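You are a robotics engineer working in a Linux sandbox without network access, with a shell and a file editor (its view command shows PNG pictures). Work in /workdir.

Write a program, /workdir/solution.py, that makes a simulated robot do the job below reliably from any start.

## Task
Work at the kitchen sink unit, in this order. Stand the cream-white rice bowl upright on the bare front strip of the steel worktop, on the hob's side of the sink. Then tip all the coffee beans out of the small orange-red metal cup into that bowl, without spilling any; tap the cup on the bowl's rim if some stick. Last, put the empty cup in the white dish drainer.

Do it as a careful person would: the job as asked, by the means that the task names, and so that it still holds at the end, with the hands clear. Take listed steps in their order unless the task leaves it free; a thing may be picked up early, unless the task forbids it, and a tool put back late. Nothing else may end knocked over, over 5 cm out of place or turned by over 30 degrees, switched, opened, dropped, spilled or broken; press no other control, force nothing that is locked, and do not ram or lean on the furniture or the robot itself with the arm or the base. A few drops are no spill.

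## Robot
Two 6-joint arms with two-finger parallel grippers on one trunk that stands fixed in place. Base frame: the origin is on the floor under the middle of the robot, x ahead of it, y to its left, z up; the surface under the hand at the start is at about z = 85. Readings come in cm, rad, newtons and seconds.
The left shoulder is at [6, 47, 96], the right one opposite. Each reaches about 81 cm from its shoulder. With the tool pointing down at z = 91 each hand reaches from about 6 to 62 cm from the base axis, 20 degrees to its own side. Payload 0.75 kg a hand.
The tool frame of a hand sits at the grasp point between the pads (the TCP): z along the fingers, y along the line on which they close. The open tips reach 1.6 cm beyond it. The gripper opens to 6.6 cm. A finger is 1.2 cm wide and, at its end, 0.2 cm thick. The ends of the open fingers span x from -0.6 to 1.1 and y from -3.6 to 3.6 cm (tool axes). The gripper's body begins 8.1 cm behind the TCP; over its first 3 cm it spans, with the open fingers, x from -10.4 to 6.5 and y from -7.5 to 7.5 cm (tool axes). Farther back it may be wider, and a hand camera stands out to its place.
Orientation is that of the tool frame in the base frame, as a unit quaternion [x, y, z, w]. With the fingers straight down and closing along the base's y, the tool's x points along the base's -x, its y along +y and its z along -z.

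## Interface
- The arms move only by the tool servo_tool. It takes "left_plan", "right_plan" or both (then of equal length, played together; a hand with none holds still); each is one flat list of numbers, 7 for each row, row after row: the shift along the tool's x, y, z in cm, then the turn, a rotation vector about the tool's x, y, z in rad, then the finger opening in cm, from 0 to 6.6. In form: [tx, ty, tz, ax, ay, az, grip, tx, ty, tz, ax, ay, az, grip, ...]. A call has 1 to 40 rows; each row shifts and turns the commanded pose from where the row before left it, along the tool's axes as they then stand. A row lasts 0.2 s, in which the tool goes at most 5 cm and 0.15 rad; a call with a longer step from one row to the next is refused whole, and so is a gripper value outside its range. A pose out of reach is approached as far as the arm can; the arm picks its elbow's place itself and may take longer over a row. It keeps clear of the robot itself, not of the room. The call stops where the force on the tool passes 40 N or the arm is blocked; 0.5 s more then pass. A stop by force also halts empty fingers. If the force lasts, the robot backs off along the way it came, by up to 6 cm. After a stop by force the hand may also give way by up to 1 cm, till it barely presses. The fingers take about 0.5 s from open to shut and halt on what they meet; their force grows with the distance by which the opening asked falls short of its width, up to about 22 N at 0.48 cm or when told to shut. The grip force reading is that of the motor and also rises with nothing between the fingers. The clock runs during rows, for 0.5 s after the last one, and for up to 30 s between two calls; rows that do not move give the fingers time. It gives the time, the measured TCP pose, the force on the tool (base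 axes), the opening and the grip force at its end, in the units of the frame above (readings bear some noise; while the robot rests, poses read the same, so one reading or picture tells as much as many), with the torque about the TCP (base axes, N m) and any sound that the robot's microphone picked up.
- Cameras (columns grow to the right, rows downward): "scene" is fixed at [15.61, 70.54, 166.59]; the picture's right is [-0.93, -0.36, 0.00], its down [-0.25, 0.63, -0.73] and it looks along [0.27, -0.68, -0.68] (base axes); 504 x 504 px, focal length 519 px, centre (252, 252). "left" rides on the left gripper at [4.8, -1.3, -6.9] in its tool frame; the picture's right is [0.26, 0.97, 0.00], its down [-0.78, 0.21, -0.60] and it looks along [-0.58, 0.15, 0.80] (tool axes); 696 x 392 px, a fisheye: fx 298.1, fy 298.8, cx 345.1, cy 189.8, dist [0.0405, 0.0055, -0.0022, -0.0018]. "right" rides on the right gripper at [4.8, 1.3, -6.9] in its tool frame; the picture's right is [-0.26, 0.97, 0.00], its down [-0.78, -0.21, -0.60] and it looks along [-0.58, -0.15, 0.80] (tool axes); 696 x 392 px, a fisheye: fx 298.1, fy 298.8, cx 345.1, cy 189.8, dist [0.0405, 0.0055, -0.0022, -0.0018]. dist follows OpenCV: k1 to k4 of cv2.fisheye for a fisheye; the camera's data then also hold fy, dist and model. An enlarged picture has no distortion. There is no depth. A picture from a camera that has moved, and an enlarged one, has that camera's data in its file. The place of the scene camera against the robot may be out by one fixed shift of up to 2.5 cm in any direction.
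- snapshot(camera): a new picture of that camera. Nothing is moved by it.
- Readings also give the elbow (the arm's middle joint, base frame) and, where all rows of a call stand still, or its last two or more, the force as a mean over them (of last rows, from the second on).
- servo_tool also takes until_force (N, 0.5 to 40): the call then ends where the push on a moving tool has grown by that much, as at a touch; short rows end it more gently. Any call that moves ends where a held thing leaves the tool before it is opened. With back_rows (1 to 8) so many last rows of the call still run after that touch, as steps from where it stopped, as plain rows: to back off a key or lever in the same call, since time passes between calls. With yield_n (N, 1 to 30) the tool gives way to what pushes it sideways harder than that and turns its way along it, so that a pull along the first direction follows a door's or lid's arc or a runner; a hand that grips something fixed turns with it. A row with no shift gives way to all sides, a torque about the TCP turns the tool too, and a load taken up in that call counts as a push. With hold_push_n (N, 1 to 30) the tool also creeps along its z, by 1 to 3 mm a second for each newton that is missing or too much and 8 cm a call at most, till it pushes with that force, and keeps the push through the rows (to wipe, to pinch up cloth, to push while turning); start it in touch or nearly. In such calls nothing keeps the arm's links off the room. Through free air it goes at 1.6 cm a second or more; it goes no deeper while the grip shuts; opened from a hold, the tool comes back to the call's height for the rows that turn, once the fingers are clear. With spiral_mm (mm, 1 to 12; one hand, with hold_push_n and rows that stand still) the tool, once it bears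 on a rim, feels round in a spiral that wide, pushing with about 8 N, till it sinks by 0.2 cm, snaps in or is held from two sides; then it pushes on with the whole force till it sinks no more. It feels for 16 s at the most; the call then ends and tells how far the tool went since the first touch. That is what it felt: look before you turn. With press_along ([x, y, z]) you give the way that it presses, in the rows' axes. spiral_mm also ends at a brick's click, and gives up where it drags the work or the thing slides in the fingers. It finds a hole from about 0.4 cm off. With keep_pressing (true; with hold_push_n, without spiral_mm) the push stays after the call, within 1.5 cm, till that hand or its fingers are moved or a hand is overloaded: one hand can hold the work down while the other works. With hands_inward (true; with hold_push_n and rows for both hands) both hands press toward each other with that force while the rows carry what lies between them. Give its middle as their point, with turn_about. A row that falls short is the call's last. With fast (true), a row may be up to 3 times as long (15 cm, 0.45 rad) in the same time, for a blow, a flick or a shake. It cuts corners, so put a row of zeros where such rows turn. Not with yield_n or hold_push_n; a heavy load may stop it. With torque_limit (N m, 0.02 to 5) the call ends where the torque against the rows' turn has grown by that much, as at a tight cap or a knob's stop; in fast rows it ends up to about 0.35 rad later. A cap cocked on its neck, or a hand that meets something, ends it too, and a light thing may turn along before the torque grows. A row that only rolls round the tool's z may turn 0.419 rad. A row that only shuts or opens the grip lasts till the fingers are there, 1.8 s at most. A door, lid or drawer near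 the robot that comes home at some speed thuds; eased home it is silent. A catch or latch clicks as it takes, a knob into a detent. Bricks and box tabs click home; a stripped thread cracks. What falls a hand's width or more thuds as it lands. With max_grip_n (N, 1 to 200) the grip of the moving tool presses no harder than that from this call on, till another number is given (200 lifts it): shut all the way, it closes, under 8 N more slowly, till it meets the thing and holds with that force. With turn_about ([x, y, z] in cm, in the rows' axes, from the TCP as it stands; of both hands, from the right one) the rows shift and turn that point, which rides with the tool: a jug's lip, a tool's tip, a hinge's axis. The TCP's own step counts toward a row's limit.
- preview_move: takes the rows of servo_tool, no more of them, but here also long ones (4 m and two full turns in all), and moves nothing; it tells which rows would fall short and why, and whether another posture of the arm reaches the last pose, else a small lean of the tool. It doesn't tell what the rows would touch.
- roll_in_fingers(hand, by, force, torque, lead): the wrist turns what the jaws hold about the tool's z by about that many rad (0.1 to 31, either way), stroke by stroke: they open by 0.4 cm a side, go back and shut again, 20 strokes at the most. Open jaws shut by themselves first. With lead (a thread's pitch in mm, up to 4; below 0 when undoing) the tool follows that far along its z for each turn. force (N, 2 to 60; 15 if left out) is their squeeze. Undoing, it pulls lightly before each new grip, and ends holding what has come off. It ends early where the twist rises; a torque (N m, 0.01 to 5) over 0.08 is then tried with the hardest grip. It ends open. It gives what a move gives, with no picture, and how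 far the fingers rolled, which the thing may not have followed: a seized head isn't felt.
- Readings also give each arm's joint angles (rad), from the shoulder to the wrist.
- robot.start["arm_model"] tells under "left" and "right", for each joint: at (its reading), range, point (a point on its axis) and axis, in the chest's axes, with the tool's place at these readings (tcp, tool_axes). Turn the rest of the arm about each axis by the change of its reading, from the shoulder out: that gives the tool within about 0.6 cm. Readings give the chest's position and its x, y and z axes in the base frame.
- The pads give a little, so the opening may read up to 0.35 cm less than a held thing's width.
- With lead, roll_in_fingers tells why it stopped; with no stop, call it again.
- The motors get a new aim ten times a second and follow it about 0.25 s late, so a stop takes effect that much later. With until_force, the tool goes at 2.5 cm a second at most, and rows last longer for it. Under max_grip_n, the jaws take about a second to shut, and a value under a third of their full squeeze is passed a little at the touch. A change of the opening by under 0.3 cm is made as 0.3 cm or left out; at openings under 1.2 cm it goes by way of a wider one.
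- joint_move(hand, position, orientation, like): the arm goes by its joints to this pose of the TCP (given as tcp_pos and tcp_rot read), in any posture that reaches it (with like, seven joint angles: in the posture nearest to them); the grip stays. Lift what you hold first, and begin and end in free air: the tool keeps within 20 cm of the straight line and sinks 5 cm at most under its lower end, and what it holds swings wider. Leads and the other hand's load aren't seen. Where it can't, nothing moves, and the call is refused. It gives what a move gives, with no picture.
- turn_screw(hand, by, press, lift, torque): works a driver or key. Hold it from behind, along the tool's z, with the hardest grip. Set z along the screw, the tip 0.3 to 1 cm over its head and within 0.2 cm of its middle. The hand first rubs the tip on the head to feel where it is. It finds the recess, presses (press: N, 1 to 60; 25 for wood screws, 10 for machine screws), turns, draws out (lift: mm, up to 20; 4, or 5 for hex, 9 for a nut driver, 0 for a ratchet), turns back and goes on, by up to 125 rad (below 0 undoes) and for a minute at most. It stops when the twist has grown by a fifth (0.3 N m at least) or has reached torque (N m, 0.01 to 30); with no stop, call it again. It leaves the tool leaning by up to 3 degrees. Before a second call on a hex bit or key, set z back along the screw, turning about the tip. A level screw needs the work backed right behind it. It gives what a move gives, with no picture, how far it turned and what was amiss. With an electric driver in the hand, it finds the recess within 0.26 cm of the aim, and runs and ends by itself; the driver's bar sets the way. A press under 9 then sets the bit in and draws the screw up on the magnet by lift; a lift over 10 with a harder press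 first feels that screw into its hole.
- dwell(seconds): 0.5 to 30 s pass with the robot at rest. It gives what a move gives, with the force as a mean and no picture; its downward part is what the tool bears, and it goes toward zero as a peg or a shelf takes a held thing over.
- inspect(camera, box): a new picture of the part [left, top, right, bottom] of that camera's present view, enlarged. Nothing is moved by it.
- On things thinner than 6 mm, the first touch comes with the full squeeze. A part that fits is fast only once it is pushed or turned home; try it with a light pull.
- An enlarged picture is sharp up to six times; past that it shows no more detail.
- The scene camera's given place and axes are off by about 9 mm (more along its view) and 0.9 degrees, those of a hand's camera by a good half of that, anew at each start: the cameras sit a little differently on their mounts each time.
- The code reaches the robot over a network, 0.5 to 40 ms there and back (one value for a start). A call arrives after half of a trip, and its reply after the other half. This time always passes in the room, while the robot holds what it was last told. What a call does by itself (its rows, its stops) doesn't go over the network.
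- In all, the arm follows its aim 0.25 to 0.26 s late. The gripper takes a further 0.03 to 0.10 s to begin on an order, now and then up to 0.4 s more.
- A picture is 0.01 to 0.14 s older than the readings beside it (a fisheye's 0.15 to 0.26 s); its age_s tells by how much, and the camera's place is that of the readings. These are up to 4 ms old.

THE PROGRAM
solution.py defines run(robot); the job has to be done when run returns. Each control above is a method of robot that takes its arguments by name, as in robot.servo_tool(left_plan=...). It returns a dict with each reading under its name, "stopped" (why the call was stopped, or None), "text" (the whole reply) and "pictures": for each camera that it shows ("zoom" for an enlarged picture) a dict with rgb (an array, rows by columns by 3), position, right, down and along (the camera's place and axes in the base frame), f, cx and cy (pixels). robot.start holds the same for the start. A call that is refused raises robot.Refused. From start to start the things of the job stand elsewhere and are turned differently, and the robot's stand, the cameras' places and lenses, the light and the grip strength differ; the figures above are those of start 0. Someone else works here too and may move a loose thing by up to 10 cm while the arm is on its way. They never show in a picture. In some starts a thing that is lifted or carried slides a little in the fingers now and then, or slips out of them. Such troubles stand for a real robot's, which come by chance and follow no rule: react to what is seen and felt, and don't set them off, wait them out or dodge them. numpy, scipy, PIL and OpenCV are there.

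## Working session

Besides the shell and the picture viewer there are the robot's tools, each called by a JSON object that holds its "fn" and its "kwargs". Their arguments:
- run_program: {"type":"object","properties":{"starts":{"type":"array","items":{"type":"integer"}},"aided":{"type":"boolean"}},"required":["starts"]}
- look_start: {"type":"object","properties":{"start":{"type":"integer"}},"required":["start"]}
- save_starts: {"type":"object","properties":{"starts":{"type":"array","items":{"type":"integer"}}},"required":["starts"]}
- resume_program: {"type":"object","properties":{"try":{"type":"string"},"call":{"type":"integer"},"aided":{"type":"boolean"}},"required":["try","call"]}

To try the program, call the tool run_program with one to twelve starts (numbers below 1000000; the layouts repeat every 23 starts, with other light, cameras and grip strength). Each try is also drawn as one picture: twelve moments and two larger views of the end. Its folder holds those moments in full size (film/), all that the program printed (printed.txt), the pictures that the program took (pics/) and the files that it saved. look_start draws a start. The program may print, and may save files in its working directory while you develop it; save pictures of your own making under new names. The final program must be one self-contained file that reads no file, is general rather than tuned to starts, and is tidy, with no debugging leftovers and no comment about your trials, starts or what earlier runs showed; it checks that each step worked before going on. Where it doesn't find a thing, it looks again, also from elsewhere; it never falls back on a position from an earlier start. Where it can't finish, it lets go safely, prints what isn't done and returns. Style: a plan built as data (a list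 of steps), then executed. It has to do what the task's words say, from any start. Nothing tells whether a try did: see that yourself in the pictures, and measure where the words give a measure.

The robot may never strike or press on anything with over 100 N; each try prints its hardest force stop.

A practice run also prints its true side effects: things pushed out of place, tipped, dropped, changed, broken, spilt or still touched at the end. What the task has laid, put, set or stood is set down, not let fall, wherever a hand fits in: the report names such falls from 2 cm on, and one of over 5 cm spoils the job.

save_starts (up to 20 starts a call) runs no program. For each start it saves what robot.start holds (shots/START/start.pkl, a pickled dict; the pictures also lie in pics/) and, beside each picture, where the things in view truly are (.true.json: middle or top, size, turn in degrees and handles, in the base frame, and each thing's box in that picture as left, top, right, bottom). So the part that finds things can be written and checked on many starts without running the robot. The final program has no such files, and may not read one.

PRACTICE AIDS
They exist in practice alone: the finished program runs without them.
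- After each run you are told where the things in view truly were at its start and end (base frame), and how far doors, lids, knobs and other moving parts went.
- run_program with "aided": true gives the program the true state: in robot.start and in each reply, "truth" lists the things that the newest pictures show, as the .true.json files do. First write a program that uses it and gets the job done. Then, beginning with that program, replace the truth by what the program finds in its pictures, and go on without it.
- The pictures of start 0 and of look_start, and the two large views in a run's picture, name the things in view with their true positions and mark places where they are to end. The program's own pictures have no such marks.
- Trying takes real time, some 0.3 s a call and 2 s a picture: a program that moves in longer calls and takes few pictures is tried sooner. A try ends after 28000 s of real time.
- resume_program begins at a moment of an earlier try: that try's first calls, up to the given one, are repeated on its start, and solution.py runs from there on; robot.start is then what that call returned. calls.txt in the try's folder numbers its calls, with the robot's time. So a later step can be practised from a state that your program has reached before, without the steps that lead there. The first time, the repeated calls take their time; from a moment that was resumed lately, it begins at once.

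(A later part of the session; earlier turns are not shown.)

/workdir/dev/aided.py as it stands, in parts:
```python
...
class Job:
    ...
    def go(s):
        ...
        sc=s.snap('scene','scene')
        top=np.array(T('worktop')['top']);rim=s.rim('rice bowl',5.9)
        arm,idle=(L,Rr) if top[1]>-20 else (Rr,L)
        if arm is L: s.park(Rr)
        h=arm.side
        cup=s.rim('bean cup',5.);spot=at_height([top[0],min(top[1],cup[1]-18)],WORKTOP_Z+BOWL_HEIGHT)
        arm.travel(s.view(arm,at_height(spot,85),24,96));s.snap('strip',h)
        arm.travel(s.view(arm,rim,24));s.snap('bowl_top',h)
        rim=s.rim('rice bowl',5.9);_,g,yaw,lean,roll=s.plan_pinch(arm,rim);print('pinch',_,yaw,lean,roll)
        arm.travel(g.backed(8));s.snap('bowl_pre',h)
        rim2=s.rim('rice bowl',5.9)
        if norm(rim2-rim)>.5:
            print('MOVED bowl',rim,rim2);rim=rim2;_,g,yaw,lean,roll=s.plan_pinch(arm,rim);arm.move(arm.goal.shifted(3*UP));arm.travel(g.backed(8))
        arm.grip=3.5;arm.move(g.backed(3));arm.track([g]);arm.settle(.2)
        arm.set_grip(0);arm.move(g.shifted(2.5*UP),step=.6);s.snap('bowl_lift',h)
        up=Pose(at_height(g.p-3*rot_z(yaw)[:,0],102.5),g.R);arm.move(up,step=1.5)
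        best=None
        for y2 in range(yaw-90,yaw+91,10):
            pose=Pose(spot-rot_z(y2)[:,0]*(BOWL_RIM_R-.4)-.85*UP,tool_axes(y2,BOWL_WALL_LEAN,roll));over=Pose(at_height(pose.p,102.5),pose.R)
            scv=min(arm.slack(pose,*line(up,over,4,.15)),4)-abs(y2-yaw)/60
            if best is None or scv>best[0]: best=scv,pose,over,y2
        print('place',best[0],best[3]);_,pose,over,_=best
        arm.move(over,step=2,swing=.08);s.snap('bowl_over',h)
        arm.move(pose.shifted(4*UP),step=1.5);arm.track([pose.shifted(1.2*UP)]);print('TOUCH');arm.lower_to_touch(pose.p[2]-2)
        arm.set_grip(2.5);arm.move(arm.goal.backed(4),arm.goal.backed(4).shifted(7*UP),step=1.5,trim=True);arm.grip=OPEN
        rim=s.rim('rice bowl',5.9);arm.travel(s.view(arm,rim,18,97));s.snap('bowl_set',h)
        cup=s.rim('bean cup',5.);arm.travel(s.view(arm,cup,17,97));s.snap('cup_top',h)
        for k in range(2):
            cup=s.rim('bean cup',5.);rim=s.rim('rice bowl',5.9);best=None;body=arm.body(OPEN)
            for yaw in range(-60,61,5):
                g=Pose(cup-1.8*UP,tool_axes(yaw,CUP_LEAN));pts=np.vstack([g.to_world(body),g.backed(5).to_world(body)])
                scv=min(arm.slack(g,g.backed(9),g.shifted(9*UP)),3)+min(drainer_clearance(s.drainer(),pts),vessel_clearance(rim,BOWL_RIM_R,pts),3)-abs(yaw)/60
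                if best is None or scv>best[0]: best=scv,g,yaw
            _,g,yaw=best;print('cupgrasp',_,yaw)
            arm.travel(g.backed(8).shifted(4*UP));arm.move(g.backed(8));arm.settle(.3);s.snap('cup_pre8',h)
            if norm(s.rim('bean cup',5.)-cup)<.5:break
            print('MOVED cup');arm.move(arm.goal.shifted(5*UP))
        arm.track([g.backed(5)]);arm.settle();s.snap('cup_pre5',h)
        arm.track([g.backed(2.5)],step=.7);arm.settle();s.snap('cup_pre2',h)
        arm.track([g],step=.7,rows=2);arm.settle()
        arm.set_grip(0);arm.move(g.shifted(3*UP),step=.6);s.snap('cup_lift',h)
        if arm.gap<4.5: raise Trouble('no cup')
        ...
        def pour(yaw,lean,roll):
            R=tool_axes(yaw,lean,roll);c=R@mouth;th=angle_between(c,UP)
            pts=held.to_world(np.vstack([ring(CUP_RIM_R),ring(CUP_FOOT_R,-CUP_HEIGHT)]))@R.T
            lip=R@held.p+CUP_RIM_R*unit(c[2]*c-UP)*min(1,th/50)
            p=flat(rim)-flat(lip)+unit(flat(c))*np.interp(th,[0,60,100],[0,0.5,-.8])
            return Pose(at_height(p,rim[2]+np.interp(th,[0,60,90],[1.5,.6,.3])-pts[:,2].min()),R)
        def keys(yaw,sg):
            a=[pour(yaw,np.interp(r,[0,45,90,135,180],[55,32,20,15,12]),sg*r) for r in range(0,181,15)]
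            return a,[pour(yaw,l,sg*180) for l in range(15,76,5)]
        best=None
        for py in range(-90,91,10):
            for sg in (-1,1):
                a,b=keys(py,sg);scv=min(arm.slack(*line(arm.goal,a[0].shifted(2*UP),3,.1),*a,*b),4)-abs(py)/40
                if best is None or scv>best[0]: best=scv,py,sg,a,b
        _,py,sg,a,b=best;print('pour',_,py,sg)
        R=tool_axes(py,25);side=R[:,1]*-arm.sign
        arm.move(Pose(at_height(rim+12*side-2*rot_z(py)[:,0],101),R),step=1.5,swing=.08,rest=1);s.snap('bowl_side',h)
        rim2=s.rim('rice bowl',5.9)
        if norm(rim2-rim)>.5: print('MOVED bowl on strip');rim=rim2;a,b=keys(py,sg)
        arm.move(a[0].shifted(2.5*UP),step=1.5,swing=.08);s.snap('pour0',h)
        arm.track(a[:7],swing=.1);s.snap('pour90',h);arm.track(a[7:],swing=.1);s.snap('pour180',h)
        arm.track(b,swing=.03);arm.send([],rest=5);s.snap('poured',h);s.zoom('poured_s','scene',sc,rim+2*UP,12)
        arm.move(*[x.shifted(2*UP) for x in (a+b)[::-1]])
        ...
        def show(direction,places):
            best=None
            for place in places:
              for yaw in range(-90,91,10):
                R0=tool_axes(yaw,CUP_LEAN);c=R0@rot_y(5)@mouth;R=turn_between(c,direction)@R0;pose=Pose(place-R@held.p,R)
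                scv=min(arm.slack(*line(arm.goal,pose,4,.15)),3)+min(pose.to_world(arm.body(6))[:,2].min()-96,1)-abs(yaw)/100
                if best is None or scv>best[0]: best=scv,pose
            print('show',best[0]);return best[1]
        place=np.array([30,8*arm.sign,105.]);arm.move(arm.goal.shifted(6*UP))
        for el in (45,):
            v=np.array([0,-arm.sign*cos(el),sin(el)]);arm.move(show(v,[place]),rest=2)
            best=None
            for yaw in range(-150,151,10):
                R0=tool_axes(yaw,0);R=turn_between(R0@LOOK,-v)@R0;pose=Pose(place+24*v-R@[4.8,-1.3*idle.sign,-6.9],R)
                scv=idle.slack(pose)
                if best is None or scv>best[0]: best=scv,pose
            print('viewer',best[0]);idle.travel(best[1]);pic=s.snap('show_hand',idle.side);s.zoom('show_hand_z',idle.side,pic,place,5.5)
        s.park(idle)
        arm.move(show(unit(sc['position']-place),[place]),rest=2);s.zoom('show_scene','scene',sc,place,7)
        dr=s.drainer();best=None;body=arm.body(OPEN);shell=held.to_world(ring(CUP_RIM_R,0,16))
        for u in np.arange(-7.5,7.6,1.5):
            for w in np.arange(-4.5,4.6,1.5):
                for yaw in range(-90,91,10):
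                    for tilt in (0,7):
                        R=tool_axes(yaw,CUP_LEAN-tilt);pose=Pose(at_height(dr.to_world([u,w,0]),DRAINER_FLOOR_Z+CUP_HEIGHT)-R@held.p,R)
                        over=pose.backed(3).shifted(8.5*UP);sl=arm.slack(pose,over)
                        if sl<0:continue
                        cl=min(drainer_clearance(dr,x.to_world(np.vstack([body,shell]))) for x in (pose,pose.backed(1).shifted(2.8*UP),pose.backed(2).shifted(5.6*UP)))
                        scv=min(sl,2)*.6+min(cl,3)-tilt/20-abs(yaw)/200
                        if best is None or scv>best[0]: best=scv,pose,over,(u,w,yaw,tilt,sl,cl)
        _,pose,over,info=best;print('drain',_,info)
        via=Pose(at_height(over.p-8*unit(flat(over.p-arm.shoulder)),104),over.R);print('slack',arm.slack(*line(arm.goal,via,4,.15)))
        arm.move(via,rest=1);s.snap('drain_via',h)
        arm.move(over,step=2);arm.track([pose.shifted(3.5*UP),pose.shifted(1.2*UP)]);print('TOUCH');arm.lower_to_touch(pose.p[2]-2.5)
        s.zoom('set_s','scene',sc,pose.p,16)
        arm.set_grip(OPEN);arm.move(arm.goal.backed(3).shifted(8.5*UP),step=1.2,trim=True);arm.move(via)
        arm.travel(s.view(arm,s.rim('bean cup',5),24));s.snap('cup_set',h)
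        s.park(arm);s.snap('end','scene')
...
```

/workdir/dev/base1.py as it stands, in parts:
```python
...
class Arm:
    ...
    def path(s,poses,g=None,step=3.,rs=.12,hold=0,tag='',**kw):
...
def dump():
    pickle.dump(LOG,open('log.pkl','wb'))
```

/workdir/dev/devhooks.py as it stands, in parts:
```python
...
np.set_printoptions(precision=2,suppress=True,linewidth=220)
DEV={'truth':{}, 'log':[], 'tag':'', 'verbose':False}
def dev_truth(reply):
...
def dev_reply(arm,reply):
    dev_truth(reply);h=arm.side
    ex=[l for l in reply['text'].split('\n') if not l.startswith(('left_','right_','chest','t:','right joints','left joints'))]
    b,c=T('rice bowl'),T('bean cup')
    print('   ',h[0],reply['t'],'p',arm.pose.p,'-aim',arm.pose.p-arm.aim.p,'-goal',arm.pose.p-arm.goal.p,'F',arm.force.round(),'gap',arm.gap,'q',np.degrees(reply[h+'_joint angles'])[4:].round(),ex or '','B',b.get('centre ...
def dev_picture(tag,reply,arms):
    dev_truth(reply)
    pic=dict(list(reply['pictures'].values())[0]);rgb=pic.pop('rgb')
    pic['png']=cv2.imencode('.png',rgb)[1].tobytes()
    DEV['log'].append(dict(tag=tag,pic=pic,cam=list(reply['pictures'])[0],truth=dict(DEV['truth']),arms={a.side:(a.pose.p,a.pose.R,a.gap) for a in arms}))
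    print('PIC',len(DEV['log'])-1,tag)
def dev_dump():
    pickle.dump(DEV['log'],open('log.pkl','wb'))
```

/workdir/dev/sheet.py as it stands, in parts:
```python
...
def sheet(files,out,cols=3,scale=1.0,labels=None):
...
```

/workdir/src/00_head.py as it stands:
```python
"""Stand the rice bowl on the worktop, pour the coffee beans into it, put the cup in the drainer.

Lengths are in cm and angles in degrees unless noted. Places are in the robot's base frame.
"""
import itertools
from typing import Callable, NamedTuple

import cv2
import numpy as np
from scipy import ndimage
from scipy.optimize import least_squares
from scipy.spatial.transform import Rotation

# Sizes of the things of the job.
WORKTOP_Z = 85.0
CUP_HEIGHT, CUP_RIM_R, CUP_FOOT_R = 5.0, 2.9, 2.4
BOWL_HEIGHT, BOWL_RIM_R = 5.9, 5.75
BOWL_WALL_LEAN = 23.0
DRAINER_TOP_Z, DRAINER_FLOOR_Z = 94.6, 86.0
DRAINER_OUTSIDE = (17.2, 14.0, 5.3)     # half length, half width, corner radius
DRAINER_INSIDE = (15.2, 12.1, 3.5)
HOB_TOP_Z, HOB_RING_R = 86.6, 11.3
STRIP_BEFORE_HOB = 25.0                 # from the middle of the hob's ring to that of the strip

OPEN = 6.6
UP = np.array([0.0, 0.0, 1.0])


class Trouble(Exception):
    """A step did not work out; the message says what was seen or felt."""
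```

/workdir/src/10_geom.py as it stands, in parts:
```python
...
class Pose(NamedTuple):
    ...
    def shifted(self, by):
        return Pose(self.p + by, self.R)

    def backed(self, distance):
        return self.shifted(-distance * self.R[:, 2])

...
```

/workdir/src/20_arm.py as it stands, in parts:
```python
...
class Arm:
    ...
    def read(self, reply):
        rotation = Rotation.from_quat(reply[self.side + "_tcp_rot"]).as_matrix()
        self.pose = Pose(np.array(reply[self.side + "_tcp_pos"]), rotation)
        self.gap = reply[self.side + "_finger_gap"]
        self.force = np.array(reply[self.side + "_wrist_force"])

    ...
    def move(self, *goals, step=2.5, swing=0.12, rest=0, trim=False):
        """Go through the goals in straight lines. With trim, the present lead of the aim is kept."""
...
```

View /workdir/runs/010_start23/film.png

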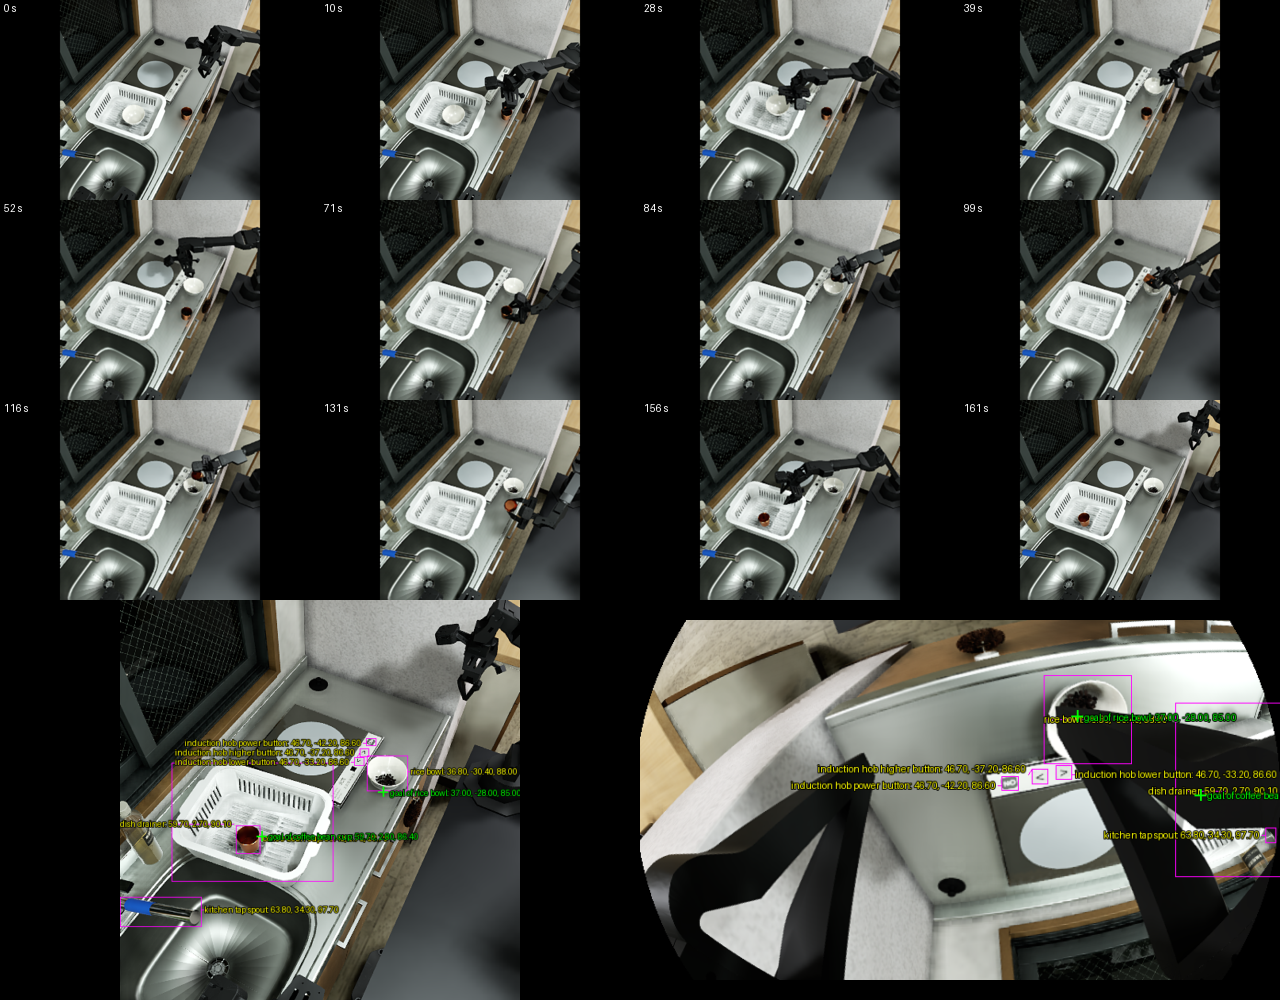

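```bash
cd /workdir && ls runs/010_start23/pics | head -80; cat dev/sheet.py dev/cam.py; head -40 runs/010_start23/printed.txt
```

```text
000_left.json
000_left.png
000_right.json
000_right.png
000_scene.json
000_scene.png
004_right.json
004_right.png
006_right.json
006_right.png
007_scene.json
007_scene.png
009_right.json
009_right.png
012_right.json
012_right.png
014_right.json
014_right.png
020_right.json
020_right.png
024_right.json
024_right.png
042_right.json
042_right.png
044_right.json
044_right.png
049_right.json
049_right.png
052_right.json
052_right.png
056_right.json
056_right.png
062_right.json
062_right.png
065_right.json
065_right.png
068_right.json
068_right.png
076_right.json
076_right.png
083_right.json
083_right.png
098_right.json
098_right.png
099_zoom.json
099_zoom.png
103_right.json
103_right.png
108_left.json
108_left.png
109_zoom.json
109_zoom.png
113_zoom.json
113_zoom.png
115_right.json
115_right.png
129_zoom.json
129_zoom.png
135_right.json
135_right.png
137_scene.json
137_scene.png
import sys,glob
from PIL import Image, ImageDraw
def sheet(files,out,cols=3,scale=1.0,labels=None):
    ims=[Image.open(f).convert('RGB') if isinstance(f,str) else Image.fromarray(f) for f in files]
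    w=int(max(i.width for i in ims)*scale);h=int(max(i.height for i in ims)*scale)
    S=Image.new('RGB',(w*cols,h*((len(ims)+cols-1)//cols)))
    for k,(i,f) in enumerate(zip(ims,files)):
        i=i.resize((int(i.width*scale),int(i.height*scale)),Image.LANCZOS)
        ImageDraw.Draw(i).text((4,4),labels[k] if labels else (f.split('/')[-1] if isinstance(f,str) else str(k)),fill=(255,255,0))
        S.paste(i,(w*(k%cols),h*(k//cols)))
    S.save(out)
if __name__=='__main__':
    sheet(sys.argv[4:],sys.argv[1],int(sys.argv[2]),float(sys.argv[3]))
import numpy as np, cv2, pickle, json
from scipy.spatial.transform import Rotation as Ro
np.set_printoptions(precision=2,suppress=True,linewidth=200)
def camR(c): 
    M=np.array([c['right'],c['down'],c['along']],float).T
    u,_,v=np.linalg.svd(M);return u@v
def proj_c(c,X):
    X=np.atleast_2d(X)
    if c.get('model')=='fisheye':
        r=np.hypot(X[:,0],X[:,1]);th=np.arctan2(r,X[:,2]);k=c['dist'];t2=th*th
        d=th*(1+t2*(k[0]+t2*(k[1]+t2*(k[2]+t2*k[3]))))/np.maximum(r,1e-9)
        return np.c_[c['cx']+c['f']*d*X[:,0],c['cy']+c['fy']*d*X[:,1]]
    return np.c_[c['cx']+c['f']*X[:,0]/X[:,2],c['cy']+c['f']*X[:,1]/X[:,2]]
def proj(c,P,R=None,p=None):
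    R=camR(c) if R is None else R;p=np.array(c['position']) if p is None else p
    return proj_c(c,(np.atleast_2d(P)-p)@R)
def ray_c(c,uv):
    uv=np.atleast_2d(uv).astype(float)
    x=(uv[:,0]-c['cx'])/c['f'];y=(uv[:,1]-c['cy'])/c.get('fy',c['f'])
    if c.get('model')=='fisheye':
        d=np.hypot(x,y);th=d.copy();k=c['dist']
        for _ in range(12):
            t2=th*th;th=d/(1+t2*(k[0]+t2*(k[1]+t2*(k[2]+t2*k[3]))))
        s=np.sin(th)/np.maximum(d,1e-9);return np.c_[x*s,y*s,np.cos(th)]
    v=np.c_[x,y,np.ones_like(x)];return v/np.linalg.norm(v,axis=1,keepdims=True)
def circle(c,r,n=60):
    a=np.linspace(0,2*np.pi,n,endpoint=False);return np.array(c)+r*np.c_[np.cos(a),np.sin(a),0*a]
def dots(im,uv,col=(255,0,0),r=1):
    for u,v in uv:
        if abs(u)<1e4 and abs(v)<1e4: cv2.circle(im,(int(round(u)),int(round(v))),r,col,-1)
    l 3.0 p [ 24.4   43.98 115.89] -aim [ 0.4  -0.02 -0.11] -goal [ 0.4  -0.02 -0.11] F [ 9. -0.  8.] gap 6.61 q [ -0. 111.  10.]  B [56.0, 2.9, 89.0] 1 C [33.0, -12.7, 87.5] 0
    r 6.3 p [ 30.09 -21.66 111.51] -aim [ 0.09  0.34 -0.49] -goal [ 0.09  0.34 -0.49] F [10. 12.  9.] gap 6.61 q [ -0. 102.  47.]  B [56.0, 2.9, 89.0] 1 C [33.0, -12.7, 87.5] 0
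PIC 0 surveyA
    r 9.7 p [ 33.    -4.25 109.1 ] -aim [ 0.   -0.25  0.1 ] -goal [ 0.   -0.25  0.1 ] F [-10. -18. -10.] gap 6.61 q [-6. 95. 29.]  B [56.0, 2.9, 89.0] 1 C [33.0, -12.7, 87.5] 0
PIC 1 surveyB
PIC 2 scene
    r 13.2 p [ 40.73 -29.95  99.9 ] -aim [ 0.32  0.28 -0.95] -goal [ 0.32  0.28 -0.95] F [16.  9.  1.] gap 6.61 q [ -1. 104.  -3.]  B [56.0, 2.9, 89.0] 1 C [33.0, -12.7, 87.5] 0
PIC 3 strip
    r 16.6 p [ 49.67  -5.55 104.65] -aim [-0.11 -0.39  0.07] -goal [-0.11 -0.39  0.07] F [-15. -14.  -6.] gap 6.61 q [ 1. 67. -2.]  B [56.0, 2.9, 89.0] 1 C [33.0, -12.7, 87.5] 0
PIC 4 bowl_top
pinch 1.1646152265966752 40 23 -90
    r 20.1 p [49.66 -2.61 98.76] -aim [ 0.15 -0.06  0.3 ] -goal [ 0.15 -0.06  0.3 ] F [-18. -20.  -7.] gap 6.61 q [ -3.  72. -83.]  B [56.0, 2.9, 89.0] 1 C [33.0, -12.7, 87.5] 0
PIC 5 bowl_pre
    r 21.1 p [50.88 -1.36 94.15] -aim [-0.12 -0.07  0.29] -goal [-0.12 -0.07  0.29] F [-18. -19.  -4.] gap 3.5 q [ -3.  70. -83.]  B [56.0, 2.9, 89.0] 1 C [33.0, -12.7, 87.5] 0
    r 22.4 p [51.85 -0.49 90.96] -aim [-0.14  0.    0.06] -goal [-0.05  0.05 -0.14] F [-19. -19.  -3.] gap 3.5 q [ -3.  68. -83.]  B [56.0, 2.9, 89.0] 1 C [33.0, -12.7, 87.5] 0
    r 23.9 p [51.96 -0.48 90.91] -aim [-0.03  0.01  0.01] -goal [ 0.06  0.06 -0.19] F [-20. -20.   1.] gap 0.38 q [ -3.  68. -83.]  B [55.8, 3.4, 89.2] 5 C [33.0, -12.7, 87.5] 0
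    r 25.5 p [51.87 -0.59 93.17] -aim [-0.03 -0.05 -0.43] -goal [-0.03 -0.05 -0.43] F [-22. -20.  -7.] gap 0.38 q [ -3.  73. -84.]  B [55.7, 3.2, 91.5] 5 C [33.0, -12.7, 87.5] 0
PIC 6 bowl_lift
    r 27.6 p [50.01 -2.54 99.37] -aim [ 0.41 -0.07 -3.13] -goal [ 0.41 -0.07 -3.13] F [ 5.  4. -8.] gap 0.38 q [ -3.  83. -84.]  B [53.9, 1.2, 97.4] 3 C [33.0, -12.7, 87.5] 0
place 3.297965460490182 40
    r 31.7 p [ 33.07 -34.02 102.08] -aim [ 0.17  0.12 -0.42] -goal [ 0.17  0.12 -0.42] F [10.  6.  1.] gap 0.38 q [   9.   58. -113.]  B [36.9, -30.5, 100.2] 4 C [33.0, -12.7, 87.5] 0
PIC 7 bowl_over
    r 33.5 p [ 32.71 -34.1   94.33] -aim [-0.19  0.04  0.28] -goal [-0.19  0.04  0.28] F [-1.  0.  6.] gap 0.38 q [  12.   41. -117.]  B [36.5, -30.5, 92.5] 5 C [33.0, -12.7, 87.5] 0
    r 34.7 p [ 32.93 -34.07  91.37] -aim [-0.11  0.1   0.32] -goal [0.03 0.07 0.12] F [0. 1. 5.] gap 0.38 q [  14.   34. -120.]  B [36.6, -30.3, 89.6] 5 C [33.0, -12.7, 87.5] 0
TOUCH
    r 35.6 p [ 33.02 -34.08  91.05] -aim [-0.02  0.09  0.3 ] -goal [0.12 0.06 0.1 ] F [-0.  1.  6.] gap 0.38 q [  15.   33. -121.]  B [36.7, -30.3, 89.3] 4 C [33.0, -12.7, 87.5] 0
    r 36.6 p [ 33.   -34.15  90.76] -aim [-0.04  0.02  0.31] -goal [ 0.1  -0.01  0.11] F [ 0. -0.  6.] gap 0.38 q [  15.   33. -121.]  B [36.7, -30.4, 89.0] 5 C [33.0, -12.7, 87.5] 0
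    r 37.5 p [ 33.05 -34.12  90.45] -aim [0.01 0.05 0.3 ] -goal [0.15 0.02 0.1 ] F [ 0. -0.  7.] gap 0.38 q [  15.   32. -121.]  B [36.7, -30.4, 88.7] 4 C [33.0, -12.7, 87.5] 0
    r 38.5 p [ 33.02 -34.13  90.12] -aim [-0.02  0.04  0.27] -goal [0.12 0.01 0.07] F [ 1. -0.  6.] gap 0.38 q [  16.   31. -122.]  B [36.7, -30.4, 88.3] 4 C [33.0, -12.7, 87.5] 0
    r 39.4 p [ 33.   -34.14  89.9 ] -aim [-0.04  0.03  0.35] -goal [ 0.1  -0.    0.15] F [1. 0. 7.] gap 0.38 q [  16.   31. -122.]  B [36.7, -30.4, 88.1] 5 C [33.0, -12.7, 87.5] 0
    r 40.3 p [ 33.18 -34.05  89.82] -aim [0.14 0.12 0.57] -goal [0.28 0.09 0.37] F [-1. -1. 12.] gap 0.38 q [  16.   30. -123.]  B [36.8, -30.3, 88.2] 5 C [33.0, -12.7, 87.5] 0
    r 41.3 p [ 33.3  -34.01  89.78] -aim [0.26 0.16 0.83] -goal [0.4  0.13 0.63] F [-2. -1. 14.] gap 0.38 q [  17.   29. -123.]  B [36.9, -30.2, 88.2] 6 C [33.0, -12.7, 87.5] 0
    r 42.2 p [ 33.22 -34.04  89.73] -aim [0.18 0.13 0.18] -goal [-0.08 -0.03 -0.05] F [ 2.  1. -1.] gap 0.38 q [  17.   30. -122.]  B [36.9, -30.3, 88.2] 6 C [33.0, -12.7, 87.5] 0
    r 43.8 p [ 33.02 -34.12  89.64] -aim [-0.02  0.05  0.09] -goal [-0.28 -0.11 -0.14] F [-1. -1. -0.] gap 2.48 q [  16.   30. -122.]  B [37.2, -30.1, 88.0] 0 C [33.0, -12.7, 87.5] 0
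    r 45.9 p [ 31.55 -35.24  99.52] -aim [-0.29 -0.07 -0.72] -goal [-0.55 -0.23 -0.94] F [ 1.  2. -8.] gap 2.48 q [  11.   55. -116.]  B [36.8, -30.4, 88.0] 0 C [33.0, -12.7, 87.5] 0
    r 51.7 p [ 39.83 -30.27 100.83] -aim [-0.16 -0.21  0.02] -goal [-0.16 -0.21  0.02] F [-14.  -7.  -4.] gap 6.61 q [ -1. 103.  -3.]  B [36.8, -30.4, 88.0] 0 C [33.0, -12.7, 87.5] 0
PIC 8 bowl_set
    r 55.1 p [ 35.34 -12.36  99.12] -aim [-0.07 -0.23  0.04] -goal [-0.07 -0.23  0.04] F [ -9. -11.  -3.] gap 6.61 q [  1. 104.   5.]  B [36.8, -30.4, 88.0] 0 C [33.0, -12.7, 87.5] 0
PIC 9 cup_top
cupgrasp 5.75 15
```

```bash
cd /workdir && cat > dev/logs.py <<'E'
import pickle,cv2,numpy as np,glob,sys,os
sys.path.insert(0,os.path.dirname(__file__))
from sheet import sheet
def load(run):
    L=pickle.load(open(run+'/log.pkl','rb'))
    for e in L: e['run']=run
    return L
def img(e):
    if 'rgb' not in e['pic']: e['pic']['rgb']=cv2.imdecode(np.frombuffer(e['pic']['png'],np.uint8),1)
    return e['pic']['rgb']
def T(e,name):
    for k,t in e['truth'].items():
        if name in k: return t
    return {}
if __name__=='__main__':
    out,cols,scale,tags=sys.argv[1:5];tags=tags.split(',');ims=[];lab=[]
    for run in sys.argv[5:]:
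        for e in load(run):
            if e['tag'] in tags or tags==['all']: ims.append(img(e));lab.append(run.split('/')[-1]+' '+e['tag'])
    sheet(ims,out,int(cols),float(scale),lab)
E
python3 dev/logs.py /tmp/a.png 3 0.75 surveyA,surveyB,strip,bowl_top,bowl_pre,bowl_lift,bowl_over,bowl_set,cup_top,cup_pre8,cup_pre5,cup_pre2,cup_lift,bowl_side,pour0,pour90,pour180,poured runs/010_start23; python3 dev/logs.py /tmp/b.png 4 0.55 poured_s,upright,show_hand,show_hand_z,show_scene,drain_via,set_s,cup_set runs/010_start23
```

```text
(no output)
```

View /tmp/a.png

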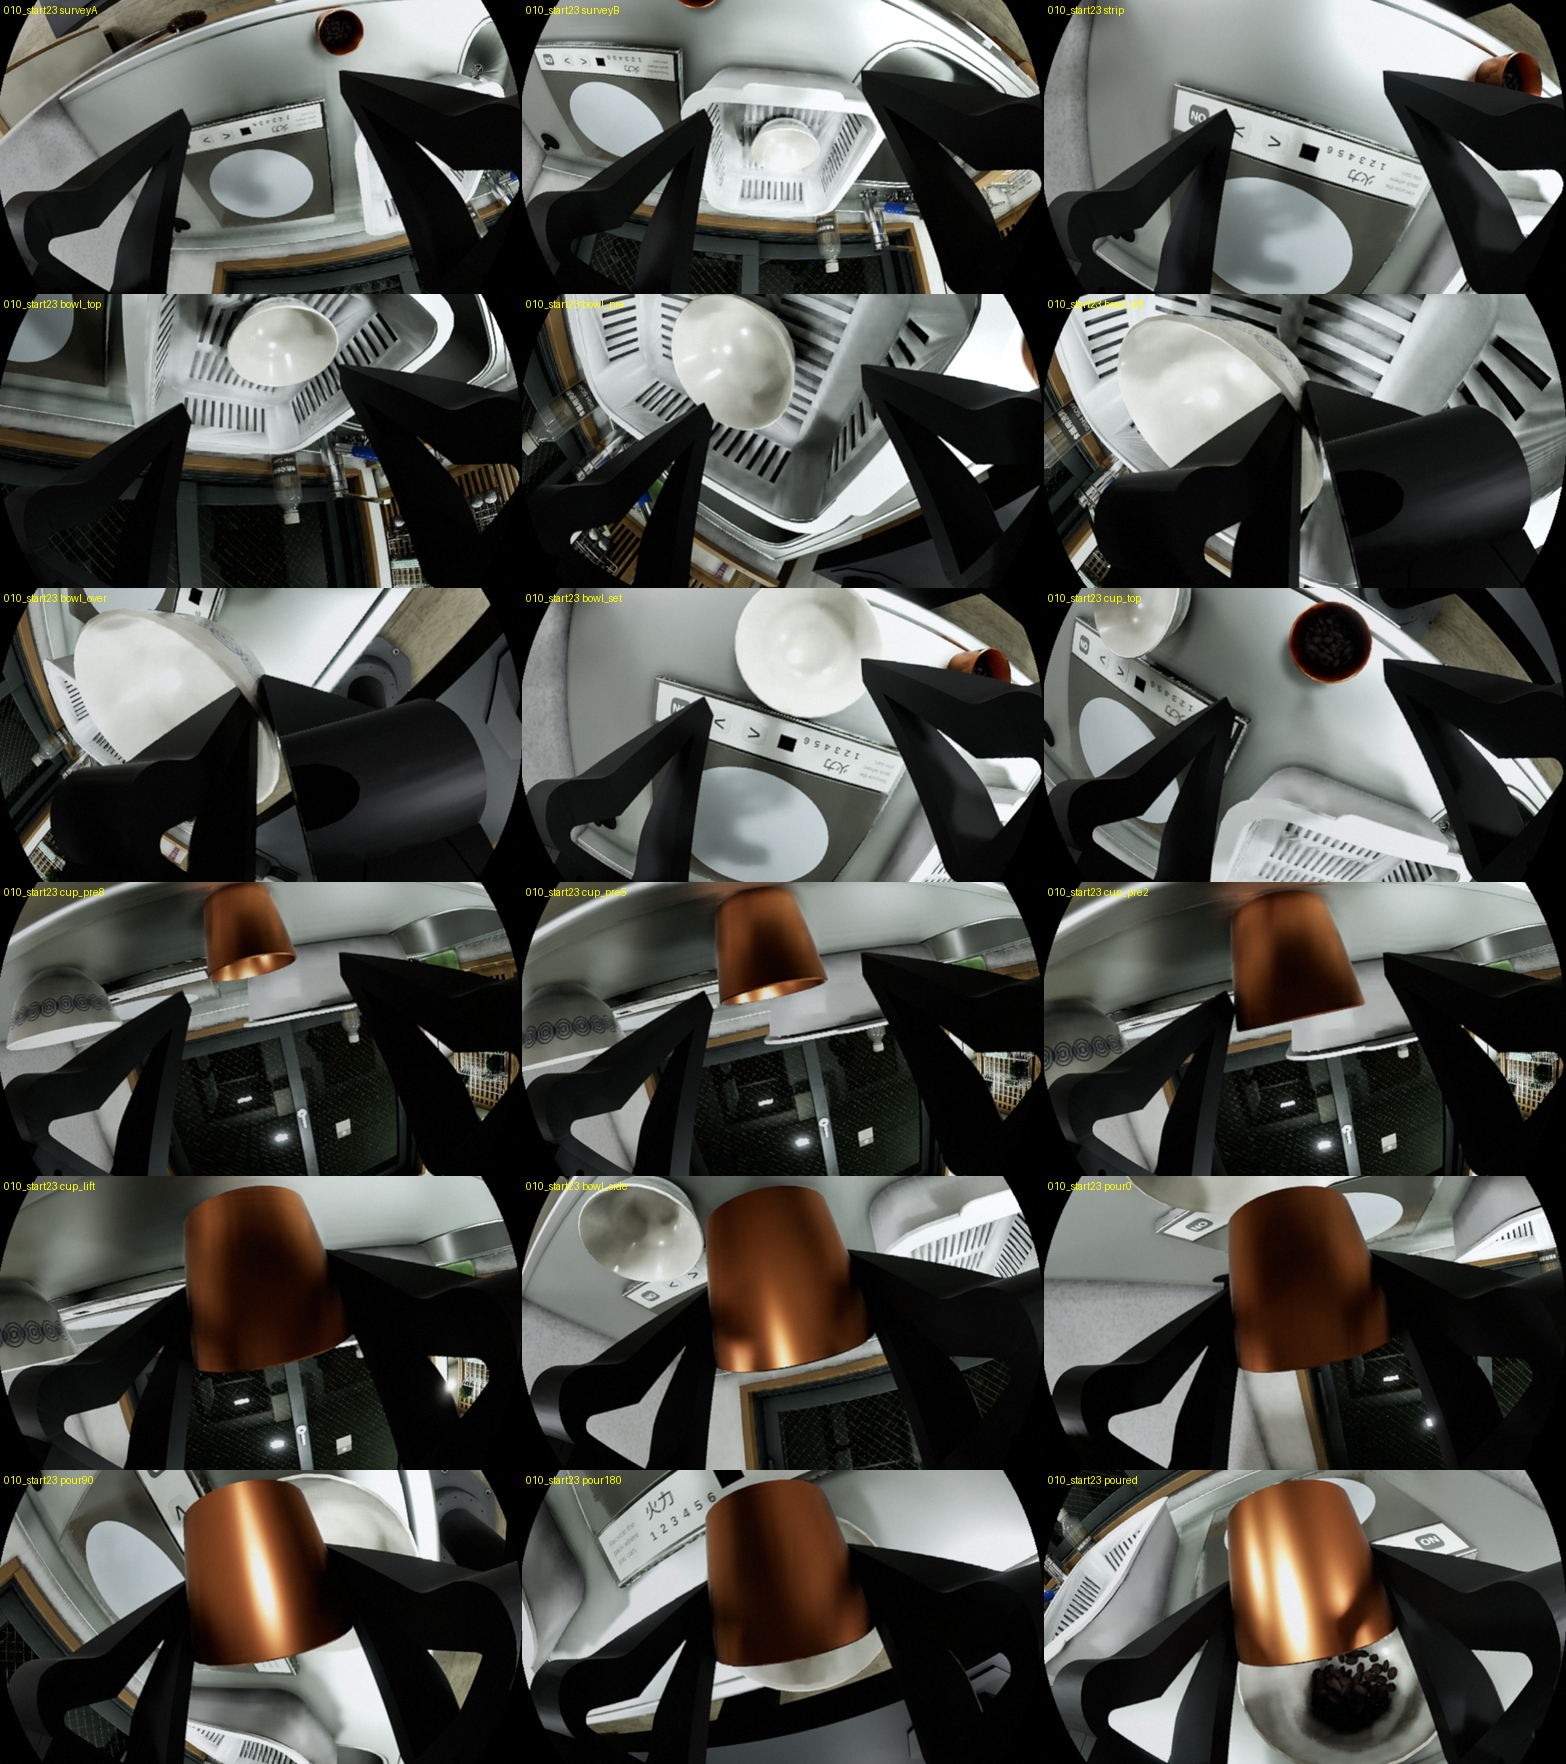

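View /tmp/b.png

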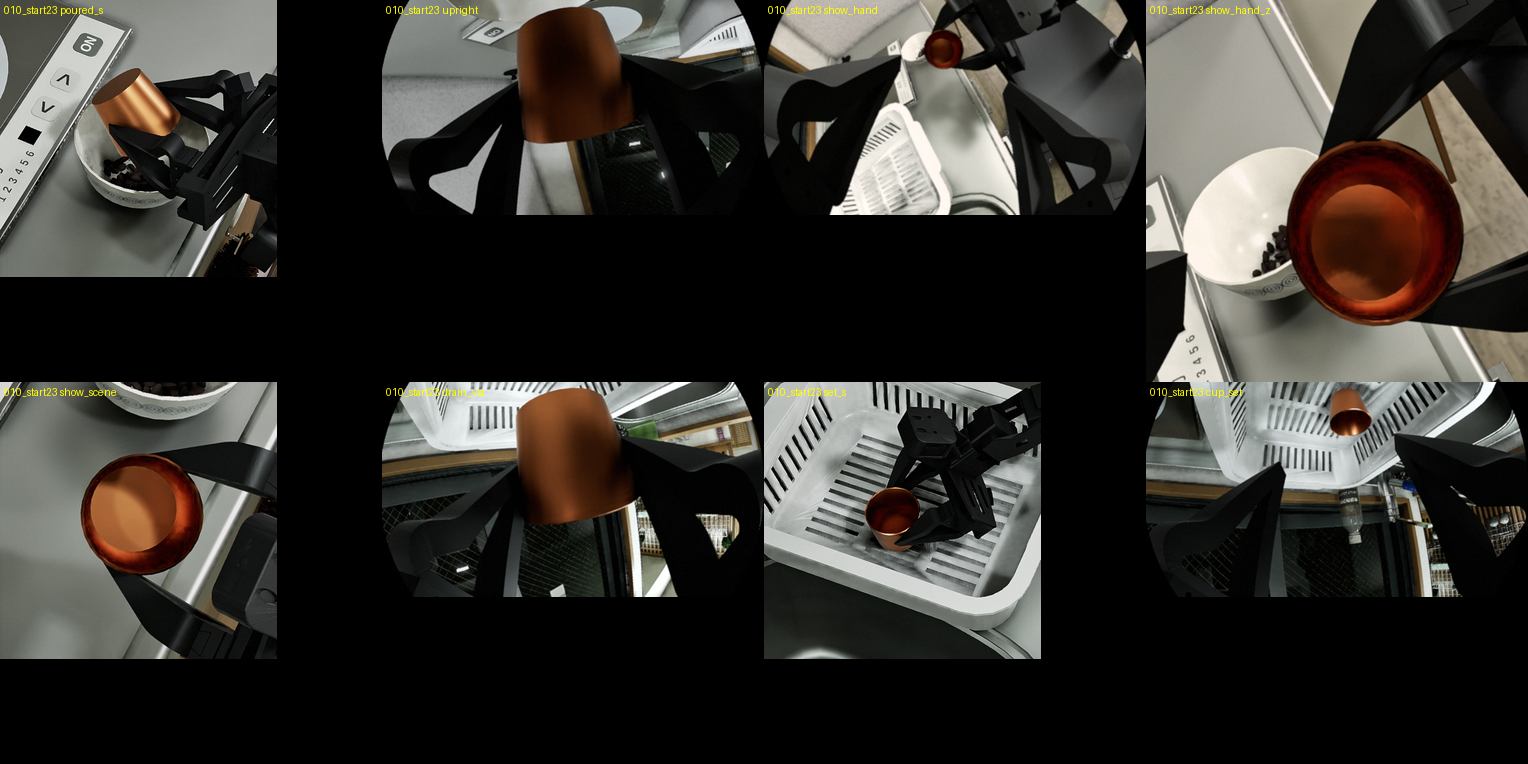

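```bash
cd /workdir && python3 - <<'E'
s=open('dev/devhooks.py').read()
s=s.replace("DEV={'truth':{}, 'log':[], 'tag':'', 'verbose':False}","DEV={'truth':{}, 'log':[], 'tag':'', 'trace':[]}\ndef trace(*a): DEV['trace'].append(' '.join(str(x) for x in a))")
s=s.replace("    print('   ',h[0]","    trace('   ',h[0]").replace("    print('PIC'","    trace('PIC'")
s=s.replace("    pickle.dump(DEV['log'],open('log.pkl','wb'))","    pickle.dump(DEV['log'],open('log.pkl','wb'));open('trace.txt','w').write('\\n'.join(DEV['trace'])+'\\n')")
open('dev/devhooks.py','w').write(s)
a=open('dev/aided.py').read()
for k in ("print('pinch'","print('place'","print('TOUCH'","print('cupgrasp'","print('pour'","print('show'","print('viewer'","print('drain'","print('slack'"):
    a=a.replace(k,k.replace('print','trace'))
# wait for the lift, more height when leaving the drainer
a=a.replace("arm.move(up,step=1.5)","arm.move(up,step=1.5,rest=4)")
a=a.replace("arm.move(arm.goal.backed(3).shifted(8.5*UP),step=1.2,trim=True);arm.move(via)","arm.move(arm.goal.backed(3).shifted(8.5*UP),step=1.2,trim=True,rest=5);arm.move(via,rest=2)")
a=a.replace("[1.5,.6,.3]","[1.5,.9,.7]")
open('dev/aided.py','w').write(a)
E
cat src/00_head.py dev/devhooks.py src/10_geom.py src/20_arm.py dev/aided.py > solution.py
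```

```text
(no output)
```

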